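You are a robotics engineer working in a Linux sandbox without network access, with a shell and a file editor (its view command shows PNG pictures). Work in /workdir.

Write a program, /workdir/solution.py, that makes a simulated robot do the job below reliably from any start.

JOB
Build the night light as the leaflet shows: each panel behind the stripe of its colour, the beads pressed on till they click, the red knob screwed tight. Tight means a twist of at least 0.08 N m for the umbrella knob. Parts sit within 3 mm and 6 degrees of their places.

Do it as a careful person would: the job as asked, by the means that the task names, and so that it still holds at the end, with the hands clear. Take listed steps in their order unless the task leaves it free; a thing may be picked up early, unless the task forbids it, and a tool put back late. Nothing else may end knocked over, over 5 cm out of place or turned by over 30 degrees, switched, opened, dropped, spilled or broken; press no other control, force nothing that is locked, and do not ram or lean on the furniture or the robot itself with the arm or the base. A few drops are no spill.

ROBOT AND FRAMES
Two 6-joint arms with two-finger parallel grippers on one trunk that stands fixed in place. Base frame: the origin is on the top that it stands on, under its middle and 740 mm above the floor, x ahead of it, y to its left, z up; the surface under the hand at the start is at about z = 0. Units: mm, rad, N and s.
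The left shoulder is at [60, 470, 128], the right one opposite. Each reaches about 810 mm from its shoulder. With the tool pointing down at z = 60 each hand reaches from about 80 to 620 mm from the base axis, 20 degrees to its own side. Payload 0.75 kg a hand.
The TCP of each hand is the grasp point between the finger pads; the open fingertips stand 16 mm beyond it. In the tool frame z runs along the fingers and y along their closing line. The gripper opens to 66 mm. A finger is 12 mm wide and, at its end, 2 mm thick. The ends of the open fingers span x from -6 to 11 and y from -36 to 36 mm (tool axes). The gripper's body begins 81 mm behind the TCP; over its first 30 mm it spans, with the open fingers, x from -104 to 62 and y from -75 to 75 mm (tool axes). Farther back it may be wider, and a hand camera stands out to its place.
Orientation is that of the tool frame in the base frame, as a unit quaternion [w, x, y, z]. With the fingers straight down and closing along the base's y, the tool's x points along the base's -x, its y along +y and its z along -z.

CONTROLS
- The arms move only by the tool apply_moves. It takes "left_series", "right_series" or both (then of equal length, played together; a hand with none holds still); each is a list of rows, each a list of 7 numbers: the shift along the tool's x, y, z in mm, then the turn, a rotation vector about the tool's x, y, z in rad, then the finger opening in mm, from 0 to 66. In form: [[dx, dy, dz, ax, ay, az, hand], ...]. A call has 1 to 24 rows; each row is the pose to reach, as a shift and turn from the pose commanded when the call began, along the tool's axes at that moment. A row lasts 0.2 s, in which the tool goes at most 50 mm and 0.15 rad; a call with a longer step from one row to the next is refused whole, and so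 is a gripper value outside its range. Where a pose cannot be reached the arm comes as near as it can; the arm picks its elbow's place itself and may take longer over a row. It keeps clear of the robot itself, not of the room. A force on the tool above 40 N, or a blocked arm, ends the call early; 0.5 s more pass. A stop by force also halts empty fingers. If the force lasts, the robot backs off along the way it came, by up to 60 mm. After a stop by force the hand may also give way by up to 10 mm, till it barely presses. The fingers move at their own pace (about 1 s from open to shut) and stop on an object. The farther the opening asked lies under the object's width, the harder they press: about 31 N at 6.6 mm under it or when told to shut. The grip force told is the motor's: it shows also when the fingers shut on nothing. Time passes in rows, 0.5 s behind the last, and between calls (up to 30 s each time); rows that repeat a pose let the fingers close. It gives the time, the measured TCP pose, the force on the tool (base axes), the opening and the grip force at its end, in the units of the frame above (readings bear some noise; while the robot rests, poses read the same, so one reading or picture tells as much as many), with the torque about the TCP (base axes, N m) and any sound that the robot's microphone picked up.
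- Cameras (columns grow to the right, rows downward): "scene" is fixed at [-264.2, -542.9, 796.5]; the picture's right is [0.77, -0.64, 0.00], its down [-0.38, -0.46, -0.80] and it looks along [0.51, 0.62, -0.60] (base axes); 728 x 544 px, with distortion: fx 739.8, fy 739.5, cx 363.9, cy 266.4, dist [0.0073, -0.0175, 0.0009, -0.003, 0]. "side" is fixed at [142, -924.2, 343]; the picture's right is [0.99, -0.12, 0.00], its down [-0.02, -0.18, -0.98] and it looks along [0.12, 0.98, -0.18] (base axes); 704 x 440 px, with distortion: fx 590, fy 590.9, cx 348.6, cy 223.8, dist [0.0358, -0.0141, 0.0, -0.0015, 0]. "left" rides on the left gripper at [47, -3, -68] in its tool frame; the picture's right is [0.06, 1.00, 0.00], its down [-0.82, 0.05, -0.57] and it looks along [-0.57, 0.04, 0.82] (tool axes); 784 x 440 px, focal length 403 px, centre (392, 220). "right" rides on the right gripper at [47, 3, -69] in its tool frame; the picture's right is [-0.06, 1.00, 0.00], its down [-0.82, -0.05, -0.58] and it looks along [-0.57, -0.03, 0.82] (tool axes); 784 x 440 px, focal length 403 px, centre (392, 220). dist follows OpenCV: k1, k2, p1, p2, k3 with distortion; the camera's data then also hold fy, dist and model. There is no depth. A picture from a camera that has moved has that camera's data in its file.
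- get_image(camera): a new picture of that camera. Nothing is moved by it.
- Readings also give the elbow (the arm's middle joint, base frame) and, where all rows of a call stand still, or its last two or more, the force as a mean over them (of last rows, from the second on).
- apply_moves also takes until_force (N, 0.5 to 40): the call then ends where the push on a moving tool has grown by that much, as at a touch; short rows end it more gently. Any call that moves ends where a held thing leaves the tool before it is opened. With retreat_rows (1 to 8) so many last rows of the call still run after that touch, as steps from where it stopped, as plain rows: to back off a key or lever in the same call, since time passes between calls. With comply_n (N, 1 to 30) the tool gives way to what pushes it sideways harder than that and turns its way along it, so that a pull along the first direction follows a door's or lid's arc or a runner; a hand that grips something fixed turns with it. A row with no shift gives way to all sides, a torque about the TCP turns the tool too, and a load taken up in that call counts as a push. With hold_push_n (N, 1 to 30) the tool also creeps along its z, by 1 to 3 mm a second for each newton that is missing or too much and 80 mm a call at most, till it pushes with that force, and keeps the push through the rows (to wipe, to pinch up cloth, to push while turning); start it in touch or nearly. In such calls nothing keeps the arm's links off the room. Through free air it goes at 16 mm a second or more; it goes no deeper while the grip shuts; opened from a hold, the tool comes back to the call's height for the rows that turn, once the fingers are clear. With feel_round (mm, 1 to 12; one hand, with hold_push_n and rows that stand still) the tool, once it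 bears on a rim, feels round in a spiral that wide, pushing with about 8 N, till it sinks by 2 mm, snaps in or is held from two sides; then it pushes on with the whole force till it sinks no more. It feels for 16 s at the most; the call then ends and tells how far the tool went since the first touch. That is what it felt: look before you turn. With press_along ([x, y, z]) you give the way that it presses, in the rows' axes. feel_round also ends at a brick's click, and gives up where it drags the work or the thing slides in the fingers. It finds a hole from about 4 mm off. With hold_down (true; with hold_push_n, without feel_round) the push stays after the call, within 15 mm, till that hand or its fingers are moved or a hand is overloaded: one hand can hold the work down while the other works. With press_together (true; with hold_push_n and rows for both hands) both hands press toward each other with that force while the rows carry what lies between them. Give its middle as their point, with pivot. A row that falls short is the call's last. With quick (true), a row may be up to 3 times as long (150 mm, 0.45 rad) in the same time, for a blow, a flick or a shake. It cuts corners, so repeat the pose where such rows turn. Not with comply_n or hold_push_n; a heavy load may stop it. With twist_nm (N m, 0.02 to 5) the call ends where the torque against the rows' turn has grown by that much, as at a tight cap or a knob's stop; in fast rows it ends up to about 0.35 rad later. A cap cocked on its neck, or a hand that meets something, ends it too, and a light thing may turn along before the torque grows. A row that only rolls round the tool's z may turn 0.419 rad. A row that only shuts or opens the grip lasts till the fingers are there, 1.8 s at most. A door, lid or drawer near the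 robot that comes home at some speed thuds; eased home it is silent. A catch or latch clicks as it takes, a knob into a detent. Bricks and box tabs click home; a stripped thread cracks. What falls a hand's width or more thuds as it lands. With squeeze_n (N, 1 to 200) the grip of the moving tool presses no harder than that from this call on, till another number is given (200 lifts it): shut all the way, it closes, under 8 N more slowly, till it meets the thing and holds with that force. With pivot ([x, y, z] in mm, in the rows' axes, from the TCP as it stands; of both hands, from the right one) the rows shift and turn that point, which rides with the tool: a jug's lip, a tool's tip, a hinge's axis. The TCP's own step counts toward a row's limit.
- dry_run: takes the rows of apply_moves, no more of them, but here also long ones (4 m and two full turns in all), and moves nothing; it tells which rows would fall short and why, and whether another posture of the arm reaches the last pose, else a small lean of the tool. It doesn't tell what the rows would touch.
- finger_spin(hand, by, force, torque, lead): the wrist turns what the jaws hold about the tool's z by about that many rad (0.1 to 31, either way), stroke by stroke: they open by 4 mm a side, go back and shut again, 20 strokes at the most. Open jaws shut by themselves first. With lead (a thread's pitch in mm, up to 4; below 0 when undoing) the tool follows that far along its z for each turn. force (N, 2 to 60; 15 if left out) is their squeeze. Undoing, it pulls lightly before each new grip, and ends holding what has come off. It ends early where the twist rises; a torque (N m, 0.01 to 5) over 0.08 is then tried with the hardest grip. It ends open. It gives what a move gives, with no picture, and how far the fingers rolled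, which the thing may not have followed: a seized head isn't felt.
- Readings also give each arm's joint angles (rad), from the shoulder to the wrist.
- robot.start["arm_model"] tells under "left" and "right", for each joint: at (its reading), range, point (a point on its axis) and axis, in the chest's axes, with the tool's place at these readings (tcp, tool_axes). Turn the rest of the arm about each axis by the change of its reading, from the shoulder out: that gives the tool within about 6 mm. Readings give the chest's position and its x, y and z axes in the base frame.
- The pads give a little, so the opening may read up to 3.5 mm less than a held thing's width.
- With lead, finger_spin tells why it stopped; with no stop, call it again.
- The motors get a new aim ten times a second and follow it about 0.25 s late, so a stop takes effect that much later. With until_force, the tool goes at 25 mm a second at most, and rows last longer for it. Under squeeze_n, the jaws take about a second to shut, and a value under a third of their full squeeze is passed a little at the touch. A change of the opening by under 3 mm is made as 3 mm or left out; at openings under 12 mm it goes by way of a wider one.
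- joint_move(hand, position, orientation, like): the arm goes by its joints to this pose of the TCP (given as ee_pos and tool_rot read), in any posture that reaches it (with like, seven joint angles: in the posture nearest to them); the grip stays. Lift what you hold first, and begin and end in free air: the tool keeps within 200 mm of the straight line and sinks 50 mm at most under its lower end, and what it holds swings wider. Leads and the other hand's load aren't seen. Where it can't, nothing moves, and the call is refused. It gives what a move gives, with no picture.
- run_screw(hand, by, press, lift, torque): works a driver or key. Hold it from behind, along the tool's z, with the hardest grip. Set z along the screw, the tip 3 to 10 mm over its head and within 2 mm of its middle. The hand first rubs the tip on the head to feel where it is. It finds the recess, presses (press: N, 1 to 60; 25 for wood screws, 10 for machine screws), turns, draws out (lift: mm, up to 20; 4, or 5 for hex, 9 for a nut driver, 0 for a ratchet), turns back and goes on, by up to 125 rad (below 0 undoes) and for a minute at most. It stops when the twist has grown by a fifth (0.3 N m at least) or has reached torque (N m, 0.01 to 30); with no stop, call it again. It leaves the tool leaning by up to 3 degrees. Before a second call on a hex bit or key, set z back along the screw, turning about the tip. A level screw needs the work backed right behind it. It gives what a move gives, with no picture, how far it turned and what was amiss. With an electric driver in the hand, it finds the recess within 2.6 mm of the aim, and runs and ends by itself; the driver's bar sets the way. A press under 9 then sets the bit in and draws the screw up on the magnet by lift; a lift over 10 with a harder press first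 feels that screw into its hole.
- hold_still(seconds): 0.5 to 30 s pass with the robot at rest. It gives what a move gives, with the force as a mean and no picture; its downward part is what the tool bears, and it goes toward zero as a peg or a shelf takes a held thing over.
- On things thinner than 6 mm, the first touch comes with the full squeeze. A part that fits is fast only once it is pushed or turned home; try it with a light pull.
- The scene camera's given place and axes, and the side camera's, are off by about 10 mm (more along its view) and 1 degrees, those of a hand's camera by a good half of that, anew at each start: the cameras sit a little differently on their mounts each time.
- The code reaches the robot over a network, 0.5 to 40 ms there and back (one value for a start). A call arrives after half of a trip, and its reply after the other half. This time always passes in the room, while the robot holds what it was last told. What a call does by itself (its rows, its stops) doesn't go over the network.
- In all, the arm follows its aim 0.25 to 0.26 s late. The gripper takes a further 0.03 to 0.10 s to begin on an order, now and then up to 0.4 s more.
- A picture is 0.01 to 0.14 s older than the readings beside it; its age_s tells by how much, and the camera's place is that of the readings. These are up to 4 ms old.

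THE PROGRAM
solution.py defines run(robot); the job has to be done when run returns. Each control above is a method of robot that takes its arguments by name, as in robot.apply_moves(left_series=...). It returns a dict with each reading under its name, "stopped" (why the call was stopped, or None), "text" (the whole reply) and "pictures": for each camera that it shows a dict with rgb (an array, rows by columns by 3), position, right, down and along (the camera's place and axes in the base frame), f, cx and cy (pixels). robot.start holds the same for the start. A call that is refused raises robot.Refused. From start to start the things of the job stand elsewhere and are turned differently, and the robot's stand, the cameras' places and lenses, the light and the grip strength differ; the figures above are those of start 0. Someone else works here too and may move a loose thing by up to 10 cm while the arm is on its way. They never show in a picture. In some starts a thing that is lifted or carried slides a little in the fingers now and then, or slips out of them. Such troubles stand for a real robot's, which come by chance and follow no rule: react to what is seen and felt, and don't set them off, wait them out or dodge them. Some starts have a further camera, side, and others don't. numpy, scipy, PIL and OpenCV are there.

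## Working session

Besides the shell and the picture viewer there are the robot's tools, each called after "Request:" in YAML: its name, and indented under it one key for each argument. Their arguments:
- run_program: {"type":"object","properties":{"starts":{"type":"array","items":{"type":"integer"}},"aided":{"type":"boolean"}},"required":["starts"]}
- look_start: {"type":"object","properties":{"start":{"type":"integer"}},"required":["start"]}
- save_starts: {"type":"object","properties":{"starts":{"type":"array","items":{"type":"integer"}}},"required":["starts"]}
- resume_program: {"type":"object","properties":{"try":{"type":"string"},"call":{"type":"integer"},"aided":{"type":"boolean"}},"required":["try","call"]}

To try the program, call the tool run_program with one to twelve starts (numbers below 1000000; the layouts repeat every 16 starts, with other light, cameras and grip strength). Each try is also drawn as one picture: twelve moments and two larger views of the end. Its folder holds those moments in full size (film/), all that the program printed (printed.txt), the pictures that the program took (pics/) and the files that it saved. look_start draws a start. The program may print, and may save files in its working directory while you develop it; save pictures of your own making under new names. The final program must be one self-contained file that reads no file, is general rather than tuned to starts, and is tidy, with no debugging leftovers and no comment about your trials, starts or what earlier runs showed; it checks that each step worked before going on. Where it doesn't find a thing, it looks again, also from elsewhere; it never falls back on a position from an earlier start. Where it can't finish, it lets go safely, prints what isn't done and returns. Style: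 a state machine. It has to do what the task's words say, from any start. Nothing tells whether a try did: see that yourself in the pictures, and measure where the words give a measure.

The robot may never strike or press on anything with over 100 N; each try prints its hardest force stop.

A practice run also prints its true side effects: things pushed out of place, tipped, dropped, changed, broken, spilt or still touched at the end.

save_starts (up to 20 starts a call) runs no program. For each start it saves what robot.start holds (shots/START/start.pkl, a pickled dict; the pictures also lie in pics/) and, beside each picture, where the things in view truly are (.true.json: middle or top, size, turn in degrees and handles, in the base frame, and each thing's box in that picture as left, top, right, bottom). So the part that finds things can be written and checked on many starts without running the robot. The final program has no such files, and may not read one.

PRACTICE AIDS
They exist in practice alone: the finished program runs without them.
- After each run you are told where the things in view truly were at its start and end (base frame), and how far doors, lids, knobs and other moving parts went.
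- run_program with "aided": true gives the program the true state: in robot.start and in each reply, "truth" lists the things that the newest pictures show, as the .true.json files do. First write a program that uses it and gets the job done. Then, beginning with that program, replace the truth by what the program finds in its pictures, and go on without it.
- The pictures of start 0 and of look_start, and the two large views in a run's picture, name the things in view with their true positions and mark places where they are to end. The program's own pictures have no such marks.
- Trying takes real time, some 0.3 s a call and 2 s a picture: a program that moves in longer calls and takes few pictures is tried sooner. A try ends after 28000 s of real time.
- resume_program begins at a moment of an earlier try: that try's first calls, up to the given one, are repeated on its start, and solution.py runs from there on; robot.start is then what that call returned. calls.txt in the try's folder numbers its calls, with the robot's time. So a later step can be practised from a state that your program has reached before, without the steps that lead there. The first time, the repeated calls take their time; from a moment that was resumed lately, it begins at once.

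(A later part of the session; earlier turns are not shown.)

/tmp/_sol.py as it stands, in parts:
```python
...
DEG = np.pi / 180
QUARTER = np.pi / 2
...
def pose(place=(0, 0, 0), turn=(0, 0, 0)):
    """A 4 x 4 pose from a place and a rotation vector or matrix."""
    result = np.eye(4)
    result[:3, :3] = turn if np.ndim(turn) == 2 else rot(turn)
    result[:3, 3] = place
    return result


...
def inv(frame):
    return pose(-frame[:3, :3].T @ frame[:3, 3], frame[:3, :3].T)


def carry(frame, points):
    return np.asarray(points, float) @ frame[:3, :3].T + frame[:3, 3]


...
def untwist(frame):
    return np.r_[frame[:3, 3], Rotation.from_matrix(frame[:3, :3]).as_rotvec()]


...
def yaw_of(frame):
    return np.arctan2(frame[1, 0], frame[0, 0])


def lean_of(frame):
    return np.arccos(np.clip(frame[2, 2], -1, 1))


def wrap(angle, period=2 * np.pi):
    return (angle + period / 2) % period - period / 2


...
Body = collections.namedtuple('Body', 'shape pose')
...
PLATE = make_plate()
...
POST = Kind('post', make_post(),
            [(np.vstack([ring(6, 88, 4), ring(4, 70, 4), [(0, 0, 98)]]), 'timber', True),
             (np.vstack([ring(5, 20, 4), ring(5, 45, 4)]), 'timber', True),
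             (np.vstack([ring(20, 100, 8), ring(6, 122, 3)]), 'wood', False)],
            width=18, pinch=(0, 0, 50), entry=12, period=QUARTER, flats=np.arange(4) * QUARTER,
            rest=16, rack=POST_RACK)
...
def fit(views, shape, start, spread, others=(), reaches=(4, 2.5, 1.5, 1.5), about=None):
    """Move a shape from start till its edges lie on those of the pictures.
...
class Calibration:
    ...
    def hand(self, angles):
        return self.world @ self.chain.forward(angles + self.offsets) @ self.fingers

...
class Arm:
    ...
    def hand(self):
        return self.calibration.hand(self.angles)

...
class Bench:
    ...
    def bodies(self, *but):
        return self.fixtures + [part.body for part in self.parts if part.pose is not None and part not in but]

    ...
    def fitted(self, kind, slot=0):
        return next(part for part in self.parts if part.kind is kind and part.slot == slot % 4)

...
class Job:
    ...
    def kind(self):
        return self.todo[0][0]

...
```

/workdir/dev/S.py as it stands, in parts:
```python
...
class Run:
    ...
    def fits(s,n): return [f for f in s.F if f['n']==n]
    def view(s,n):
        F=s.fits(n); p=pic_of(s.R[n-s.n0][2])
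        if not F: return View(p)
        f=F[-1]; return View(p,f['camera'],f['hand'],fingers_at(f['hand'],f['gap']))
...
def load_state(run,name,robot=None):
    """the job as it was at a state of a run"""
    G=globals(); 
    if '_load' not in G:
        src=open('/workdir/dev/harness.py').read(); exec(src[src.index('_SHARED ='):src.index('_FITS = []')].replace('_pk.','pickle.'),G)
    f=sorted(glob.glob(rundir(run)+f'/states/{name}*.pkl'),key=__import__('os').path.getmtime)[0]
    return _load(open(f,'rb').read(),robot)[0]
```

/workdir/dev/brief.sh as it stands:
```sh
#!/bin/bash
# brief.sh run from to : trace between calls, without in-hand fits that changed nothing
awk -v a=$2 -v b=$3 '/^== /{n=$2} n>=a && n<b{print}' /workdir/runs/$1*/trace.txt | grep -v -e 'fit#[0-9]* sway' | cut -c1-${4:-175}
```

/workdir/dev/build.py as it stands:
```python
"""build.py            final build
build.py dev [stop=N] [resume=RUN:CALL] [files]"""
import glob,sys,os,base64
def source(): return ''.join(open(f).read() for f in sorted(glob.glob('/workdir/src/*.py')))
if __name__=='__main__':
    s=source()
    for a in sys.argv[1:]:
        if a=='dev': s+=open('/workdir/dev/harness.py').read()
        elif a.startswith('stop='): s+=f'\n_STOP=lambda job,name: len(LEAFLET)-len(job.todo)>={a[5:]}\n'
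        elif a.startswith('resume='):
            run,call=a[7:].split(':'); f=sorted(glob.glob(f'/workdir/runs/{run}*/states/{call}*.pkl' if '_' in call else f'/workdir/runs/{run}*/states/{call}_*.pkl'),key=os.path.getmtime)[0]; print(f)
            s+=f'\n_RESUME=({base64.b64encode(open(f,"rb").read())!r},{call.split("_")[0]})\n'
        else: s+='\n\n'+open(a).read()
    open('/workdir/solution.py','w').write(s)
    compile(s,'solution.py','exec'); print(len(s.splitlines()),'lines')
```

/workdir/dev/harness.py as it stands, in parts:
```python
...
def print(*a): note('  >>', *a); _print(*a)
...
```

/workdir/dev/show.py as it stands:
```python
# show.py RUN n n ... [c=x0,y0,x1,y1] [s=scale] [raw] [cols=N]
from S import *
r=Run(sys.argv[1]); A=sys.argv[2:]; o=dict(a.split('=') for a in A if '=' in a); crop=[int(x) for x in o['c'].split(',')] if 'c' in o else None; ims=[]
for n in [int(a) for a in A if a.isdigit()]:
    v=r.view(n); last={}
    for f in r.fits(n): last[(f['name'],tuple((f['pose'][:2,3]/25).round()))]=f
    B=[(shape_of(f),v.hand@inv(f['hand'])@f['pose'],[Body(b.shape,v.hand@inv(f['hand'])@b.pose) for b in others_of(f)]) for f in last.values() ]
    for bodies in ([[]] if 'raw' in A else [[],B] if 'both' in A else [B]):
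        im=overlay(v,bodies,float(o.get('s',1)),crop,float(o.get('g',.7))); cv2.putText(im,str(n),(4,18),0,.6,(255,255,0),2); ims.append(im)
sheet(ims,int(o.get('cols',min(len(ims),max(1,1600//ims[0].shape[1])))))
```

View /workdir/v/a.png

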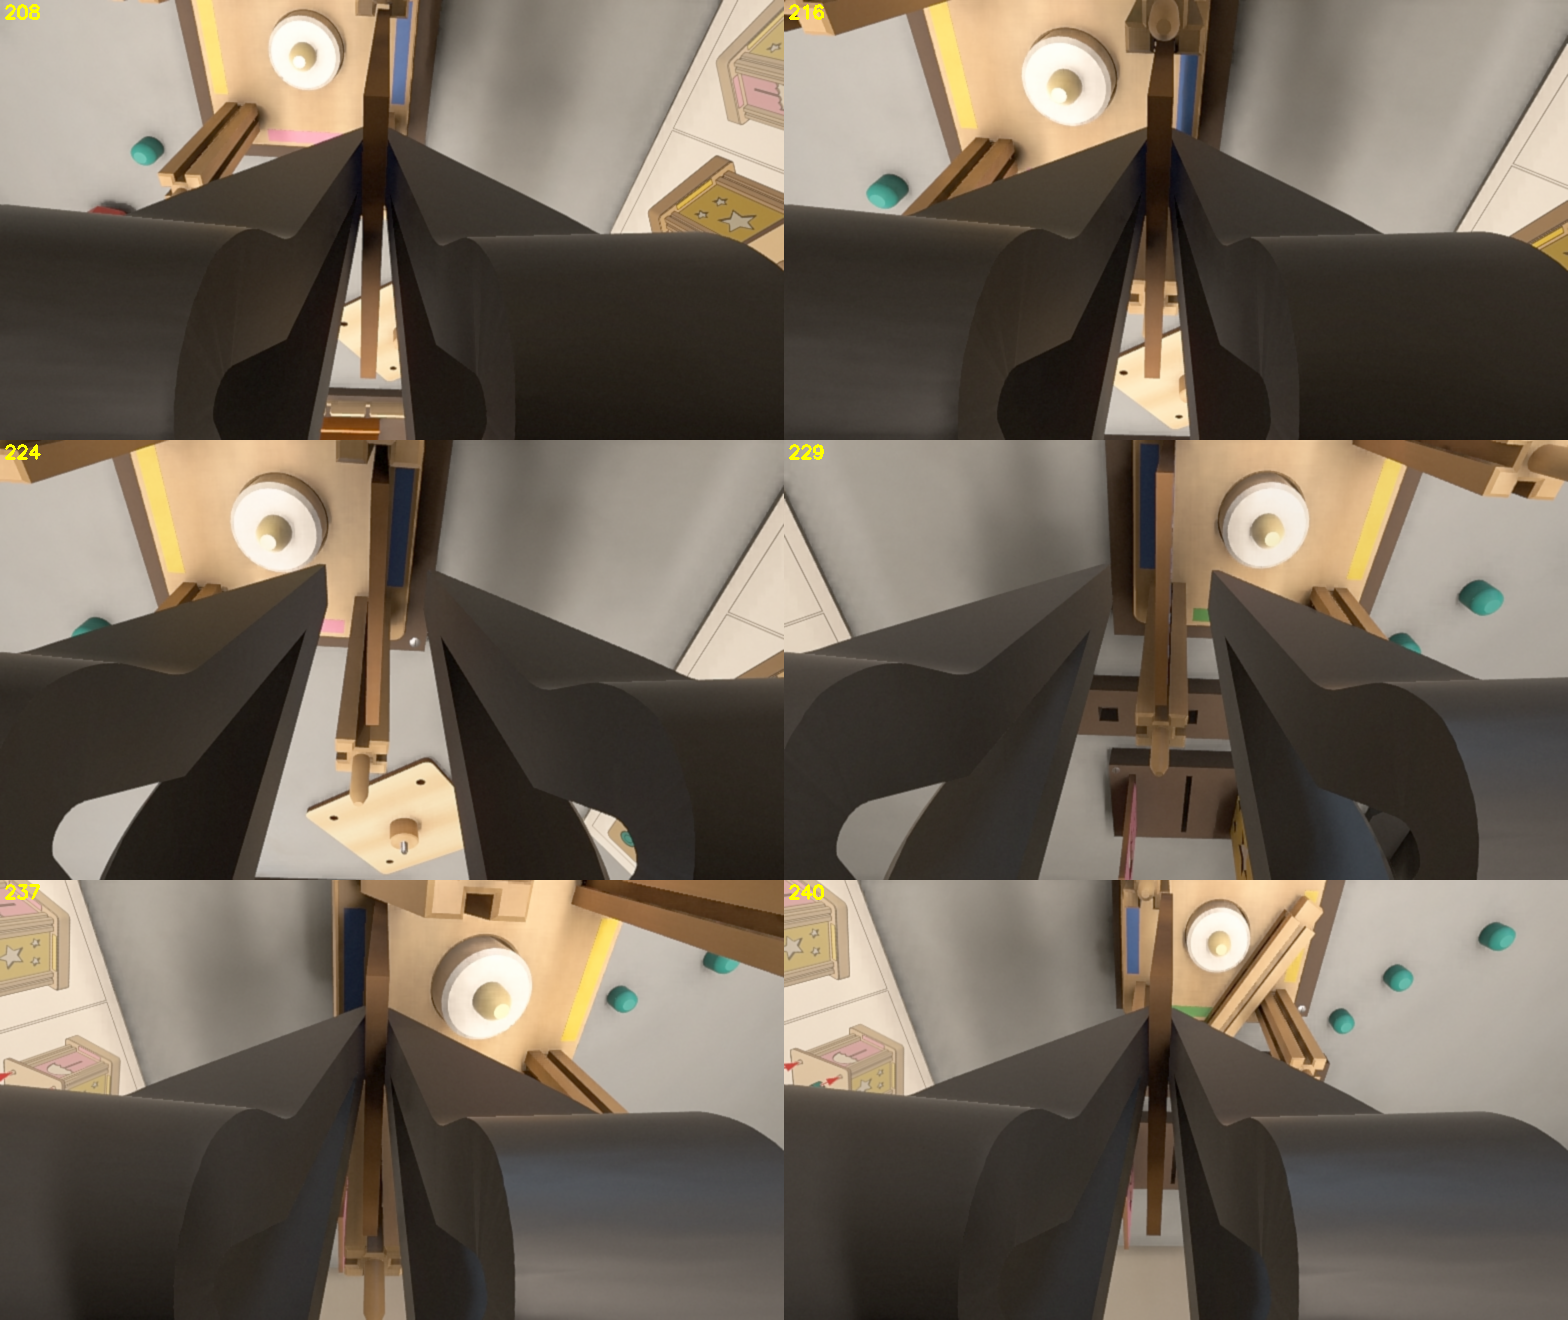

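```bash
cd /workdir/dev; cat t41.py; cat > t49.py <<'E'
from S import *
run=sys.argv[1]; r=Run(run); j=load_state(run,sys.argv[2])
P=j.bench.plate; print('plate',P[:3,3],yaw_of(P)/DEG,lean_of(P)/DEG)
for k in range(4):
    p=j.bench.fitted(POST,k); print(k,'foot',carry(inv(P),p.pose[:3,3]),'top',carry(inv(P)@p.pose,Z*90),'yaw',wrap(yaw_of(p.pose)-yaw_of(P),QUARTER)/DEG)
H=inv(P)@j.arm.hand@j.held
print('panel corners',carry(H,[[36.45,0,0],[-36.45,0,0],[36.45,0,89],[-36.45,0,89]]))
for n in map(int,sys.argv[3:]):
    v=r.view(n); F=r.fits(n); 
    oth=[Body(b.shape,b.pose) for b in j.bench.bodies()]
    if n>=193: oth+= [Body(j.kind.shape,v.hand@j.held)]
    f=fit([v],PLATE,P,[3,3,3,.01,.01,.01],oth,(8,5,3,2,1.5)); print(n,'plate %.2f %d'%(f.share,f.count),untwist(inv(P)@f.pose)*[1,1,1,57,57,57])
    for k in range(4):
        p=j.bench.fitted(POST,k); o=[b for b in oth if b.pose is not p.pose]
        st=f.pose@inv(P)@p.pose
        g=fit([v],POST.shape,st,[.3,.3,.3,.03,.03,.02],o,(8,5,3,2,1.5))
        if g.count>40: print('   post',k,'%.2f %d'%(g.share,g.count),'foot',carry(inv(f.pose),g.pose[:3,3]),'top',carry(inv(f.pose)@g.pose,Z*90))
E
OMP_NUM_THREADS=1 python3 t49.py 031_start89 208_insert 184 199 202 208 210 212 214 216 224; grep -B3 -A3 "^== 183\|^== 184" ../runs/031_start89/trace.txt | cut -c1-170 | head -30
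```

```text
from S import *
import re,os
def leanfit(view,post,others):
    start=search([view],POST.shape,post.pose,twist_grid(rx=(0.12,0.008),ry=(0.12,0.008)),1.5,others)
    return fit([view],POST.shape,start,[0.7,0.7,0.5,0.03,0.03,0.02],others,(5,3,2,1.5))
out=[]
for d in sorted(glob.glob('/workdir/runs/02[3-5]_start*'))[int(sys.argv[1])::2]:
    name=d.split('/')[-1]; r=Run(name); T=open(d+'/trace.txt').read()
    for m in re.finditer(r'== (\d+) t=\d+ real=\d+ inspect (\w+ panel) (\d)',T):
        n=int(m[1]); job=load_state(name,f'{n}_inspect'); k=int(m[3]); posts=job.bench.anchors(PANELS[k],k)
        ns=sorted({f['n'] for f in r.F if f['n']<=n+1})[-3:]; row=[]
        for i in ns:
            v=r.view(i); F=r.fits(i); H=[f for f in F if 'panel' in f['name']]
            load=[Body(PANELS[k].shape,v.hand@inv(H[-1]['hand'])@H[-1]['pose'])]
            posts.sort(key=lambda p:norm(p.pose[:3,3]-v.camera[:3,3]))
            fs=[leanfit(v,p,job.bench.bodies(p,job.part)+load) for p in posts]
            tops=[carry(f.pose,Z*90) for f in fs]; out_dir=unit(posts[0].pose[:3,3]-posts[1].pose[:3,3])
            row+= [fs[0].share,fs[0].count,(tops[0]-carry(posts[0].pose,Z*90))@out_dir,fs[1].share,fs[1].count,norm(tops[0]-tops[1])-84]
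        out.append((name,n,row))
pickle.dump(out,open(f'/tmp/t41_{sys.argv[1]}.pkl','wb'))
plate [294.11 185.41  18.24] 0.2532842485940302 0.15039916495719766
0 foot [42.   42.15 -0.71] top [41.92 41.91 89.29] yaw 0.10672530468799894
1 foot [-41.74  41.66  -0.86] top [-41.82  41.33  89.14] yaw -0.029214830944522534
2 foot [-41.72 -41.76  -1.03] top [-41.71 -41.84  88.97] yaw -0.23955112604669596
3 foot [ 42.49 -42.15  -0.82] top [ 42.47 -42.25  89.18] yaw 0.05120815156732573
panel corners [[ 43.26 -36.63  91.52]
 [ 42.58  36.26  91.63]
 [ 43.28 -36.78 180.52]
 [ 42.59  36.12 180.63]]
184 plate 1.00 110 [ 0.36 -0.06  0.09  0.1  -0.04 -0.05]
   post 0 0.81 446 foot [41.99 42.62 -0.77] top [42.21 42.79 89.23]
   post 3 0.81 333 foot [ 42.51 -42.15  -0.93] top [ 42.69 -42.27  89.07]
199 plate 0.98 280 [ 0.1  -0.14 -0.15 -0.07  0.46 -0.06]
   post 2 0.77 382 foot [-42.14 -42.03  -1.06] top [-42.93 -42.5   88.94]
202 plate 1.00 252 [ 0.39  0.11 -0.41 -0.03  0.47 -0.07]
   post 0 0.62 47 foot [41.96 42.16 -0.76] top [41.16 41.17 89.24]
   post 2 0.83 273 foot [-42.17 -42.11  -0.92] top [-42.94 -42.56  89.07]
208 plate 1.00 254 [ 0.06 -0.05 -0.22 -0.01  0.41 -0.05]
   post 0 0.91 45 foot [41.99 42.2  -0.77] top [41.18 41.88 89.23]
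   post 2 0.81 272 foot [-42.19 -42.07  -0.95] top [-42.89 -42.54  89.05]
210 plate 0.00 0 [0. 0. 0. 0. 0. 0.]
212 plate 0.00 0 [0. 0. 0. 0. 0. 0.]
214 plate 0.00 0 [0. 0. 0. 0. 0. 0.]
216 plate 0.00 0 [0. 0. 0. 0. 0. 0.]
224 plate 0.99 218 [ 0.35 -0.31  0.4   0.15  0.16 -0.41]
   post 0 0.14 187 foot [42.06 42.11 -0.75] top [41.94 41.6  89.25]
   post 1 0.96 47 foot [-41.86  41.97  -0.89] top [-42.68  41.68  89.11]
   post 3 0.45 189 foot [ 42.23 -42.19  -1.04] top [ 42.13 -41.83  88.96]
    fit#180 review other v1 s0.99 n136 [ 0.1   0.2   0.18  0.03 -0.1   0.01]
  move#181 let_go x1 to [340.6 144.3  76.9] err [-0.01  0.1  -0.18  0.01 -0.12 -0.  ] F [-0.4  0.3 -0.4] gap 17.2 off [ 0.48 -0.01 -0.57]
  move#183 let_go x6 to [339.3 145.8 147.9] err [-0.23 -0.48 -0.09 -0.08 -0.05 -0.18] F [ 0.5 -0.9 -2.9] gap 37.2
== 183 t=212 real=404 inspect post 3
    fit#184 review other v1 s0.98 n109 [ 0.11 -0.15  0.36  0.03 -0.03 -0.04]
    fit#184 locate_over post v1 s0.81 n332 [ 0.49 -0.15 -0.82  0.09 -0.05 -0.02]
    fit#184 locate_over post v1 s0.81 n332 [ 0.51 -0.15 -0.93  0.1  -0.04 -0.02]
== 184 t=212 real=406 advance post 3
== 184 t=212 real=406 choose blue panel 0
== 184 t=212 real=406 approach blue panel 0
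  move#185 travel x16 to [314.5 398.  115.3] err [ 0.63  0.46 -0.65  0.12  0.01 -0.15] F [ 5.4 -1.4  0. ] gap 23.2
    fit#187 locate blue panel v1 s1.00 n115 [ 0.45 -0.02  0.13  0.13 -0.08  0.18]
    fit#187 locate blue panel v1 s1.00 n115 [ 0.45 -0.02  0.13  0.13 -0.08  0.18]
```

```bash
cd /workdir/dev; python3 show.py 031_start89 208 210 212 214 216 220 both c=290,0,460,440 s=1.5 cols=6 g=.6
```

```text
(no output)
```

View /workdir/v/a.png

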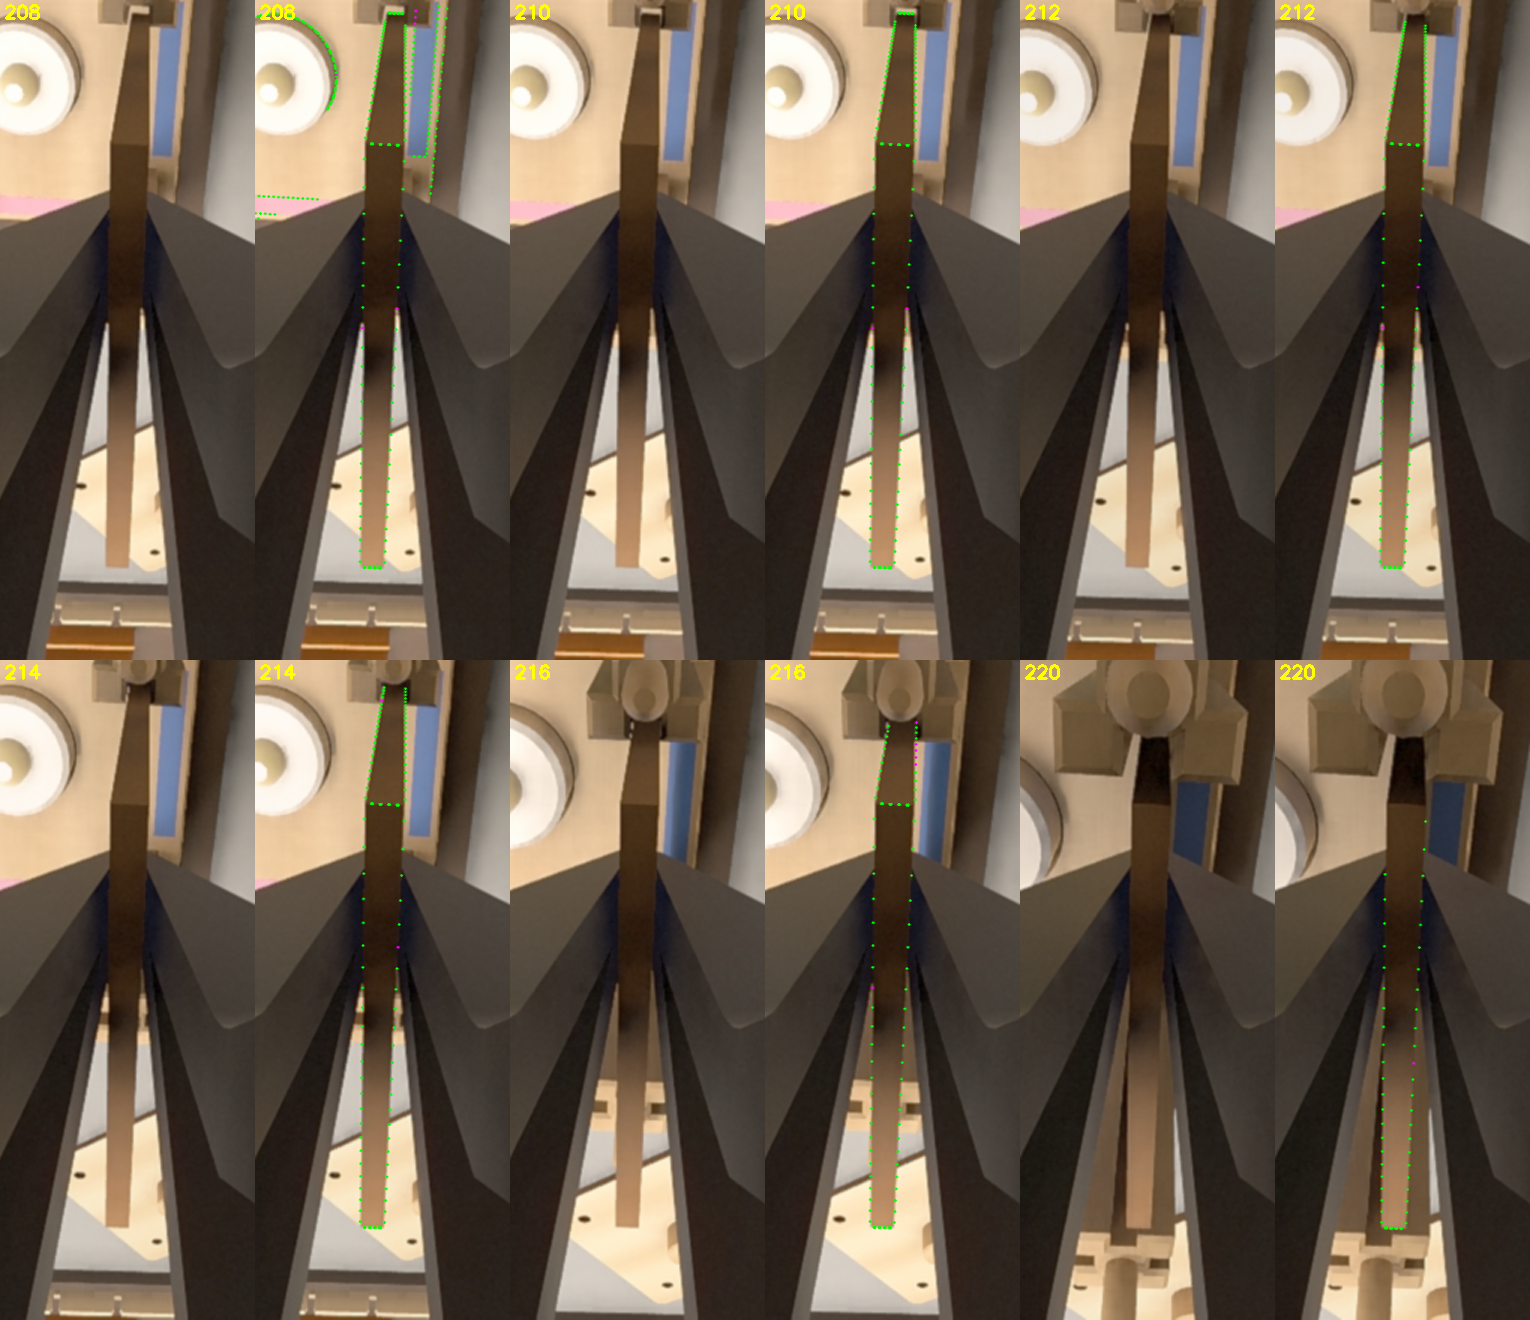

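```bash
cd /workdir/dev; for s in 92; do n=$(grep -E "^== .* choose knob" ../runs/031_start$s/trace.txt | head -1 | awk '{print $2}'); bash brief.sh 031_start$s $n 564 200 | awk '{k=$1" "$2; if($1 ~ /^fit/ && k==p){last=$0; c++} else {if(c>0) print last; c=0; print}; p=k}'; done
```

```text
== 496 t=506 real=811 advance bead 3
== 496 t=506 real=811 choose knob 0
== 496 t=506 real=811 approach knob 0
  move#497 travel x12 to [168.7 -10.3  63.9] err [ 0.43 -0.6  -0.32  0.14 -0.29  0.04] F [ 0.3 -2.1  1. ] gap 62.2
    fit#499 locate knob v1 s0.89 n309 [ 1.   -0.93 -2.07 -0.45  0.64  0.55]
    fit#499 locate knob v1 s0.89 n309 [ 1.   -0.93 -2.07 -0.45  0.64  0.55]
== 499 t=510 real=815 take knob 0
  move#500 take x3 to [170.5 -10.   27.9] err [-0.74  0.77  0.03 -0.07 -0.03 -0.  ] F [ 0.3 -1.1  3.4] gap 62.2
    fit#501 refit knob v1 s0.82 n273 [-0.22 -0.1  -1.18  0.    0.11 -0.02]
  move#502 take x2 to [170.5 -10.1  21.8] err [ 0.21  0.16  0.1   0.15 -0.23  0.09] F [ 0.5 -1.   1.6] gap 62.2
    fit#503 refit knob v1 s0.86 n262 [ 0.1  -0.06 -1.1   0.04  0.06 -0.03]
    fit#505 locate_held knob v1 s0.83 n247 [ 0.13  0.14  0.08 -0.32 -0.    0.05]
    fit#505 locate_held knob v1 s0.83 n247 [ 0.13  0.15 -0.27 -0.35  0.06  0.05]
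  move#506 get_clear x2 to [169.9 -10.   43. ] err [-0.01 -0.88  0.15 -0.01 -0.05 -0.07] F [-0.1 -0.7 -4.8] gap 41.3
    fit#507 locate_held knob v1 s0.83 n247 [ 0.01  0.01  0.02 -0.03  0.01 -0.07]
    fit#507 locate_held knob v1 s0.82 n247 [ 0.01  0.02 -0.33 -0.05 -2.76 -0.08]
== 507 t=516 real=822 bring knob 0
  move#508 travel x14 to [311.4 190.1 174.2] err [ 1.36  0.08  0.79 -0.1   0.12  0.06] F [ 4.8 -6.9  0.7] gap 41.3 off [ 1.31  0.04 23.79]
    fit#510 locate_held knob v1 s0.82 n247 [-0.   -0.    0.01 -0.02  0.01  0.01]
    fit#510 locate_held knob v1 s0.83 n247 [-0.02  0.   -0.35 -0.04 -0.54  0.01]
    fit#510 review roof v1 s0.83 n76 [-0.21 -0.34  0.12  0.01  0.07 -0.1 ]
== 510 t=521 real=827 line_up knob 0
  move#511 line_up x2 to [311.8 189.9 168.4] err [ 0.48 -0.11 -0.4  -0.05 -0.23 -0.03] F [ 1.1 -0.6  3. ] gap 41.3 off [ 0.57 -0.13 16.61]
  move#512 line_up x2 to [311.8 189.9 162.9] err [-0.03  0.4   0.31 -0.05 -0.23 -0.07] F [ 1.3 -0.7  2.9] gap 41.3 off [ 0.05  0.38 11.81]
    fit#513 locate_held knob v1 s0.81 n247 [-0.01 -0.    0.    0.04  0.   -0.01]
    fit#513 locate_held knob v1 s0.81 n247 [-0.01  0.01 -0.36  0.03 -0.53 -0.02]
    fit#513 review roof v1 s0.71 n62 [-0.2  -0.41  0.09 -0.03 -0.    0.01]
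  move#514 line_up x1 to [309.8 189.6 168.3] err [-0.72  0.55  0.17 -0.17  0.03 -0.01] F [ 0.4 -0.8 -3.3] gap 41.3 off [-0.73  0.48 17.17]
  move#515 line_up x2 to [309.8 189.6 162.8] err [-0.13 -0.35 -0.23 -0.17  0.04 -0.06] F [ 0.3 -1.3  3. ] gap 41.3 off [-0.15 -0.42 11.27]
    fit#516 locate_held knob v1 s0.81 n247 [-0.    0.    0.01 -0.02  0.    0.  ]
    fit#516 locate_held knob v1 s0.81 n247 [-0.01  0.01 -0.37 -0.04 -0.57 -0.  ]
    fit#516 review roof v1 s0.66 n64 [ 0.04  0.11  0.17 -0.02  0.04  0.01]
  move#517 line_up x2 to [307.3 189.6 168.4] err [ 1.2   1.23 -0.08  0.05 -0.13 -0.02] F [ 0.9 -0.7 -4.4] gap 41.3 off [ 1.25  1.25 16.92]
  move#518 line_up x2 to [307.3 189.6 162.9] err [ 0.18  1.13 -1.01 -0.05  0.01  0.04] F [ 0.5 -0.1  2.7] gap 41.3 off [ 0.18  1.11 10.49]
    fit#519 locate_held knob v1 s0.82 n247 [-0.    0.    0.01 -0.    0.   -0.01]
    fit#519 locate_held knob v1 s0.82 n247 [-0.01  0.01 -0.36 -0.02 -0.55 -0.01]
    fit#519 review roof v1 s0.63 n63 [ 0.14 -0.26 -0.21 -0.02 -0.   -0.01]
  move#520 line_up x2 to [305.1 189.7 168. ] err [0.76 0.01 0.12 0.2  0.19 0.1 ] F [-0.1 -0.4 -3.7] gap 41.3 off [ 0.68  0.09 17.12]
  move#521 line_up x2 to [305.1 189.7 162.5] err [-0.26  0.08  0.98 -0.1  -0.1   0.05] F [ 4.9 -4.8  2.3] gap 41.3 off [-0.22  0.05 12.48]
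    fit#522 locate_held knob v1 s0.81 n247 [-0.   -0.01  0.    0.03  0.    0.  ]
    fit#522 locate_held knob v1 s0.81 n247 [-0.   -0.   -0.37  0.01 -0.52 -0.01]
    fit#522 review roof v1 s0.65 n60 [-0.06  0.48  0.22 -0.02  0.02  0.01]
== 522 t=530 real=839 insert knob 0
  move#523 lower_to x2 to [302.2 189.5 156.5] err [ 1.2  -0.13  2.46 -0.27 -0.17 -0.  ] F [ 0.6 -1.5  9. ] gap 41.3 off [ 1.26 -0.23  7.46]
    fit#524 locate_held knob v1 s0.81 n247 [-0.    0.01  0.   -0.03  0.   -0.01]
    fit#524 locate_held knob v1 s0.80 n247 [-0.    0.02 -0.36 -0.09 -1.05 -0.04]
    fit#524 review roof v1 s0.56 n63 [-0.06 -0.2   0.26 -0.01  0.03 -0.02]
  move#525 lower_to7 x2 to [300.1 189.4 156.5] err [ 2.19  0.24 -0.04  0.05 -0.35  0.1 ] F [ 0.3 -0.9 10.3] gap 41.3 off [2.33 0.26 4.96]
    fit#526 locate_held knob v1 s0.26 n248 [ 0.02  0.08 -0.   -0.07 -0.    0.12]
    fit#526 locate_held knob v1 s0.79 n269 [ 0.64 -0.03 -0.98 -0.46  0.83 -0.11]
  >> knob, insert: the part has shifted in the fingers
== 526 t=533 real=845 recover knob 0
  move#528 get_clear x3 to [301.9 189.8 181.1] err [-0.93  1.27 -1.34  0.29  0.16 -0.01] F [-0.6 -0.2 -3.8] gap 41.3
    fit#529 locate_held knob v1 s0.61 n269 [ 0.08  0.03  0.   -0.16 -0.04 -0.08]
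    fit#529 locate_held knob v1 s0.86 n269 [ 0.2  -0.   -0.58 -0.09 -0.37  0.02]
== 529 t=535 real=850 bring knob 0
== 529 t=535 real=851 set_down knob 0
  move#530 travel x12 to [144.3 136.2  46.9] err [ 0.92 -0.46  1.2  -0.09  0.07 -0.28] F [ 0.2 -1.3  2.4] gap 41.3 off [-155.83  -52.09 -101.86]
    fit#532 locate_held knob v1 s0.83 n269 [-0.   -0.01 -0.    0.05 -0.01 -0.01]
    fit#532 locate_held knob v1 s0.83 n269 [ 0.05 -0.   -0.38  0.06 -0.05 -0.  ]
  move#533 set_down x8 to [142.5 139.9  19.2] err [ 1.48 -0.12  0.68 -0.06 -0.27  0.21] F [ 1.1 -1.1  2.9] gap 41.3 off [-157.04  -48.1  -130.04]
  move#534 let_go x1 to [143.9 139.8  19.9] err [-0.1 -0.  -0.1 -0.   0.  -0. ] F [-0.5 -0.5 -1.4] gap 41.3 off [-157.14  -48.11 -130.14]
  move#536 let_go x4 to [146.8 133.7  61.4] err [ 0.7  -0.2   1.02 -0.09 -0.36  0.05] F [ 0.2 -0.1 -3.8] gap 62.2
== 536 t=548 real=862 choose knob 0
== 536 t=548 real=862 approach knob 0
  move#537 travel x2 to [143.  141.4  63.1] err [ 0.14 -0.21  0.34  0.16  0.04  0.04] F [ 1.3 -7.3 -2.1] gap 62.2
    fit#539 locate knob v1 s0.82 n309 [ 0.19 -0.32 -1.57  0.09  0.05  0.09]
    fit#539 locate knob v1 s0.82 n309 [ 0.19 -0.32 -1.57  0.09  0.05  0.09]
== 539 t=550 real=865 take knob 0
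  move#540 take x3 to [143.4 140.9  27.5] err [-0.35 -0.15  0.51 -0.16 -0.12 -0.17] F [ 0.7 -0.1  2.5] gap 62.2
    fit#541 refit knob v1 s0.85 n273 [ 0.17  0.19 -1.3   0.05 -0.13 -0.02]
  move#542 take x2 to [143.7 141.1  21.7] err [-0.68 -0.23  0.16 -0.19 -0.18 -0.1 ] F [ 0.5 -1.   3. ] gap 62.2
    fit#543 refit knob v1 s0.90 n262 [-0.02 -0.01 -1.63  0.08 -0.05 -0.02]
    fit#545 locate_held knob v1 s0.86 n239 [-0.04  0.25 -0.11  0.32 -0.01  0.06]
    fit#545 locate_held knob v1 s0.86 n248 [ 0.08  0.22 -0.35  0.44  0.05  0.08]
  move#546 get_clear x2 to [143.4 141.9  42.3] err [ 0.18 -1.05 -1.2  -0.13 -0.05  0.12] F [ 0.6 -0.7 -3.4] gap 41.3
    fit#547 locate_held knob v1 s0.84 n240 [ 0.   -0.02 -0.06  0.03 -0.01 -0.06]
    fit#547 locate_held knob v1 s0.84 n245 [ 0.08 -0.03 -0.2   0.07 -1.11 -0.03]
== 547 t=555 real=873 bring knob 0
  move#548 travel x13 to [299.6 189.7 174. ] err [-0.62 -1.03 -0.59  0.03 -0.16  0.11] F [ 0.5 -1.3  2.5] gap 41.3 off [-0.55 -1.01 22.42]
    fit#550 locate_held knob v1 s0.74 n239 [ 0.01  0.01 -0.02  0.15  0.01  0.03]
    fit#550 locate_held knob v1 s0.75 n239 [ 0.05 -0.   -0.48  0.21 -0.48  0.05]
    fit#550 review roof v1 s0.45 n83 [-0.15 -0.19  0.07 -0.04 -0.01 -0.05]
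== 550 t=560 real=878 line_up knob 0
  move#551 line_up x2 to [299.6 189.6 168. ] err [ 0.07 -0.34  0.22 -0.29  0.01  0.14] F [ 0.6 -0.2  2.7] gap 41.3 off [ 0.07 -0.44 17.22]
  move#552 line_up x2 to [299.6 189.6 162.5] err [ 0.06 -0.43  0.12 -0.3   0.02  0.09] F [-0.2 -1.3  3.5] gap 41.3 off [ 0.05 -0.54 11.62]
    fit#553 locate_held knob v1 s0.74 n239 [ 0.01 -0.01 -0.02  0.09  0.    0.01]
    fit#553 locate_held knob v1 s0.73 n239 [ 0.06 -0.02 -0.49  0.12 -1.04  0.03]
    fit#553 review roof v1 s0.44 n75 [-0.16  0.2  -0.13 -0.03  0.   -0.04]
== 553 t=562 real=881 insert knob 0
  move#554 lower_to x2 to [299.6 189.6 156. ] err [ 0.43  0.14 -0.2   0.01 -0.17  0.16] F [ 0.1 -0.8  2.9] gap 41.3 off [0.5  0.15 4.81]
    fit#555 locate_held knob v1 s0.77 n239 [ 0.01 -0.01 -0.02  0.02  0.   -0.  ]
    fit#555 locate_held knob v1 s0.77 n240 [ 0.05 -0.01 -0.48 -0.   -0.49  0.01]
    fit#555 review roof v1 s0.42 n79 [ 0.04  0.84 -0.04 -0.06 -0.01 -0.13]
  move#556 lower_to x1 to [299.6 189.6 155.6] err [ 0.43  0.24 -0.39  0.14 -0.08  0.16] F [0.  0.4 1.2] gap 41.3 off [0.46 0.3  4.21]
    fit#557 locate_held knob v1 s0.77 n239 [ 0.   -0.   -0.01  0.03  0.01  0.04]
    fit#557 locate_held knob v1 s0.77 n239 [ 0.04 -0.01 -0.45  0.05 -1.03  0.06]
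    fit#557 review roof v1 s0.42 n67 [-0.03 -0.5   0.15 -0.07 -0.01 -0.18]
== 557 t=565 real=887 screw knob 0
  !! 558 finger_spin the grip shut on nothing heard: thud | fingers rolled: 2.793 | strokes: 2 | stopped: the grip shut on nothing
    fit#559 locate knob v1 s0.14 n167 [ 0.2   0.5  -0.07 -0.03 -0.03  0.09]
    fit#559 locate knob v1 s0.16 n166 [-0.21  0.5   0.54  0.    0.05  0.02]
  >> knob, screw: the knob is not to be seen between the fingers
== 559 t=594 real=902 recover knob 0
  move#560 get_clear x4 to [299.5 189.2 192.3] err [-0.24 -0.46  4.35 -0.45 -0.39 -0.12] F [ 1.5 -0.1 -3. ] gap 0.0
== 560 t=596 real=903 regrip knob 0
  move#561 travel x4 to [301.  189.6 190.8] err [ 0.52 -1.44  1.91 -0.3  -0.3   0.22] F [ 1.2 -1.6  2.4] gap 62.1
    fit#563 locate knob v1 s0.07 n309 [-0.01  0.15 -0.18 -0.07 -0.02  2.67]
    fit#563 locate knob v1 s0.07 n308 [ 0.12 -0.29 -0.91 -0.09  0.    5.42]
  >> knob, regrip: the knob is not on the stud
== 563 t=598 real=906 recover knob 0
  move#564 get_clear x3 to [300.4 189.2 215.5] err [ 0.33  0.79 -0.4   0.22  0.23  0.13] F [ 1.1 -0.6 -3.6] gap 62.1
```

```bash
cd /workdir/dev; for s in 93; do n=$(grep -E "^== .* bring knob" ../runs/031_start$s/trace.txt | head -1 | awk '{print $2}'); bash brief.sh 031_start$s $n 556 170 | grep -v locate_held; done; python3 show.py 031_start92 510 513 522 both cols=2
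```

```text
== 515 t=515 real=852 bring knob 0
  move#516 travel x12 to [296.9 190.5 176. ] err [-0.79 -0.96 -0.52 -0.   -0.1  -0.24] F [ 4.1 -4.9 -0.3] gap 40.9 off [-0.75 -0.95 22.48]
    fit#518 review roof v1 s0.91 n74 [ 0.08 -0.18  0.2  -0.03  0.    0.02]
== 518 t=520 real=857 line_up knob 0
  move#519 line_up x2 to [297.1 190.  169.7] err [ 1.15 -0.1   0.66  0.05 -0.12  0.05] F [0.4 0.3 2.4] gap 40.9 off [ 1.19 -0.08 17.66]
  move#520 line_up x3 to [297.1 190.  164.2] err [ 1.   -0.2   0.67  0.07  0.01  0.01] F [0.  0.  2.2] gap 40.9 off [ 1.   -0.17 12.17]
    fit#521 review roof v1 s0.94 n66 [-0.17 -0.25 -0.02 -0.03  0.03  0.01]
  move#522 line_up x1 to [296.8 189.8 169.5] err [ 0.21  0.26 -0.12  0.06 -0.01  0.05] F [ 1.5 -1.6 -3.5] gap 40.9 off [ 0.21  0.28 16.89]
  move#523 line_up x2 to [296.8 189.8 164. ] err [ 0.98 -0.84  0.79  0.06 -0.    0.01] F [0.7 0.6 1.7] gap 40.9 off [ 0.98 -0.82 12.29]
    fit#524 review roof v1 s0.72 n65 [-0.01  0.24 -0.07 -0.03 -0.07 -0.03]
  move#525 line_up x1 to [294.1 189.7 169.4] err [ 0.88  0.16 -0.9  -0.09  0.01  0.02] F [ 2.8 -4.2 -0.7] gap 40.9 off [ 0.88  0.12 16.1 ]
  move#526 line_up x2 to [294.1 189.7 163.9] err [ 1.17 -0.64 -1.37  0.01 -0.01 -0.03] F [-0.1 -0.7  2. ] gap 40.9 off [ 1.18 -0.63 10.13]
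    fit#527 review roof v1 s0.62 n68 [ 0.04 -0.27  0.03 -0.01 -0.03 -0.  ]
  move#528 line_up x2 to [292.  189.7 169.5] err [ 0.4   0.24 -0.99  0.01 -0.04  0.02] F [ 0.6 -0.9 -3.7] gap 40.9 off [ 0.42  0.25 16.01]
  move#529 line_up x2 to [292.  189.7 164. ] err [ 0.56 -0.26  0.09 -0.11 -0.01 -0.02] F [-0.4  0.1  2.1] gap 40.9 off [ 0.56 -0.3  11.59]
    fit#530 review roof v1 s0.65 n65 [ 0.01  0.13 -0.18 -0.    0.03  0.01]
== 530 t=529 real=868 insert knob 0
  move#531 lower_to x2 to [289.5 189.7 157.3] err [ 1.77  0.53  2.98 -0.25 -0.23  0.03] F [ 4.9 -5.1  4.3] gap 40.9 off [1.86 0.43 7.96]
    fit#532 review roof v1 s0.64 n67 [-0.34  0.32  0.2  -0.03 -0.01 -0.03]
  move#533 lower_to7 x2 to [286.8 189.3 157.7] err [ 4.17  0.94  2.1  -0.66 -0.5   0.28] F [ 3.  -1.6 14.6] gap 40.9 off [4.37 0.66 7.07]
    fit#534 review roof v1 s0.62 n66 [-0.06 -0.42 -0.22 -0.05  0.03 -0.  ]
  move#535 insert x2 to [290.8 189.9 169.3] err [ 0.2  -0.6   0.11 -0.05  0.01 -0.11] F [ 1.4 -0.7 -3.3] gap 40.9 off [ 5.81 -0.09 17.11]
== 535 t=533 real=877 line_up knob 0
  move#536 line_up x1 to [285.4 189.2 169.3] err [ 0.7   1.04 -0.35  0.13  0.08  0.16] F [ 3.1 -4.3 -0.9] gap 40.9 off [ 0.66  1.08 16.66]
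  move#537 line_up x2 to [285.4 189.2 163.8] err [ 0.21 -0.77 -0.24  0.12  0.08 -0.  ] F [ 1.  -0.3  2. ] gap 40.9 off [ 0.18 -0.72 11.26]
    fit#538 review roof v1 s0.56 n66 [-0.15  0.54 -0.18  0.01  0.03 -0.05]
  move#539 line_up x2 to [282.5 189.6 169.3] err [-0.63 -0.46 -1.18  0.03  0.06  0.02] F [ 1.  -0.3 -3.3] gap 40.9 off [-0.66 -0.45 15.83]
  move#540 line_up x2 to [282.5 189.6 163.8] err [-0.41  0.65 -0.67  0.03  0.08  0.09] F [1.1 0.3 2.3] gap 40.9 off [-0.44  0.65 10.83]
    fit#541 review roof v1 s0.56 n64 [-0.05 -0.34  0.03 -0.03 -0.   -0.01]
  move#542 line_up x2 to [280.4 189.5 169.5] err [-1.47  0.84 -0.27  0.16 -0.13  0.07] F [ 0.6 -1.5 -3.6] gap 40.9 off [-1.42  0.9  16.73]
  move#543 line_up x2 to [280.4 189.5 164. ] err [-1.22  1.64 -0.25 -0.16  0.1   0.01] F [0.6 0.2 2.6] gap 40.9 off [-1.26  1.58 11.26]
    fit#544 review roof v1 s0.64 n58 [-0.07 -0.66 -0.08 -0.01 -0.02 -0.03]
  move#545 line_up x1 to [278.7 189.4 169.4] err [-0.27  0.35 -0.25 -0.14  0.06  0.06] F [ 0.8 -1.7 -4.2] gap 40.9 off [-0.3   0.29 16.75]
  move#546 line_up x2 to [278.7 189.4 163.9] err [-0.26 -0.26  0.38 -0.06 -0.08  0.02] F [0.3 0.6 2.8] gap 40.9 off [-0.23 -0.28 11.88]
    fit#547 review roof v1 s0.55 n64 [-0.11  0.25  0.08 -0.03 -0.01  0.01]
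== 547 t=541 real=888 insert knob 0
  move#548 lower_to x2 to [278.7 189.4 157.4] err [ 0.27 -0.66  0.58 -0.04 -0.08 -0.03] F [-0.1  0.4  2.2] gap 40.9 off [ 0.31 -0.68  5.58]
    fit#549 review roof v1 s0.59 n64 [ 0.06 -0.34 -0.2  -0.01  0.    0.  ]
  move#550 lower_to x1 to [281.4 189.5 156.9] err [ 0.99  0.12 -0.22 -0.18 -0.13  0.07] F [-3.   2.2 -0.3] gap 40.9 off [1.04 0.05 4.37]
    fit#551 review roof v1 s0.58 n65 [-0.07 -0.52  0.14 -0.05  0.02  0.02]
== 551 t=544 real=892 screw knob 0
  !! 552 finger_spin the grip shut on nothing fingers rolled: 3.142 | strokes: 2 | stopped: the grip shut on nothing
    fit#553 locate knob v1 s0.15 n216 [-0.44  0.53  0.66  0.04  0.05  0.01]
    fit#553 locate knob v1 s0.12 n186 [-0.02  0.33  0.67  0.05  0.01  1.55]
    fit#553 locate knob v1 s0.16 n197 [-1.39  0.6   2.75 -0.02  0.08  0.87]
    fit#553 locate knob v1 s0.09 n185 [ 1.   -0.65 -1.98  0.03 -0.08  0.47]
    fit#553 locate knob v1 s0.11 n183 [ 0.04 -0.29  0.19 -0.06  0.04 -1.09]
    fit#553 locate knob v1 s0.09 n187 [ 0.16 -0.5  -0.76  0.02  0.01 -0.26]
    fit#553 locate knob v1 s0.12 n204 [-0.3   0.95  0.88 -0.1   0.14  2.48]
  >> knob, screw: the knob is not to be seen between the fingers
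== 553 t=573 real=923 recover knob 0
  move#554 get_clear x3 to [276.  179.9 192.8] err [ 4.95  4.98  2.17  0.05 -0.89  0.49] F [ 1.1 -1.5 -3.3] gap 17.8
== 554 t=574 real=926 regrip knob 0
  move#555 travel x8 to [280.2 190.6 190.5] err [ 3.88  3.35  3.83  0.08 -0.56  0.49] F [-0.9 -1.1  2. ] gap 62.4
    fit#557 locate knob v1 s0.10 n308 [-0.12 -0.35 -0.15 -0.05 -0.04  2.39]
    fit#557 locate knob v1 s0.12 n308 [-0.1  -0.   -0.18 -0.05 -0.    1.03]
    fit#557 locate knob v1 s0.10 n305 [-0.09  0.06  0.21 -0.07  0.01 -0.31]
    fit#557 locate knob v1 s0.08 n300 [-0.35  0.06  0.17 -0.01  0.03 -1.9 ]
    fit#557 locate knob v1 s0.14 n302 [ 0.19 -0.06  0.36 -0.02 -0.09  0.78]
    fit#557 locate knob v1 s0.10 n309 [-0.57 -0.29  0.5  -0.15 -0.07 -0.31]
  >> knob, regrip: the knob is not on the stud
```

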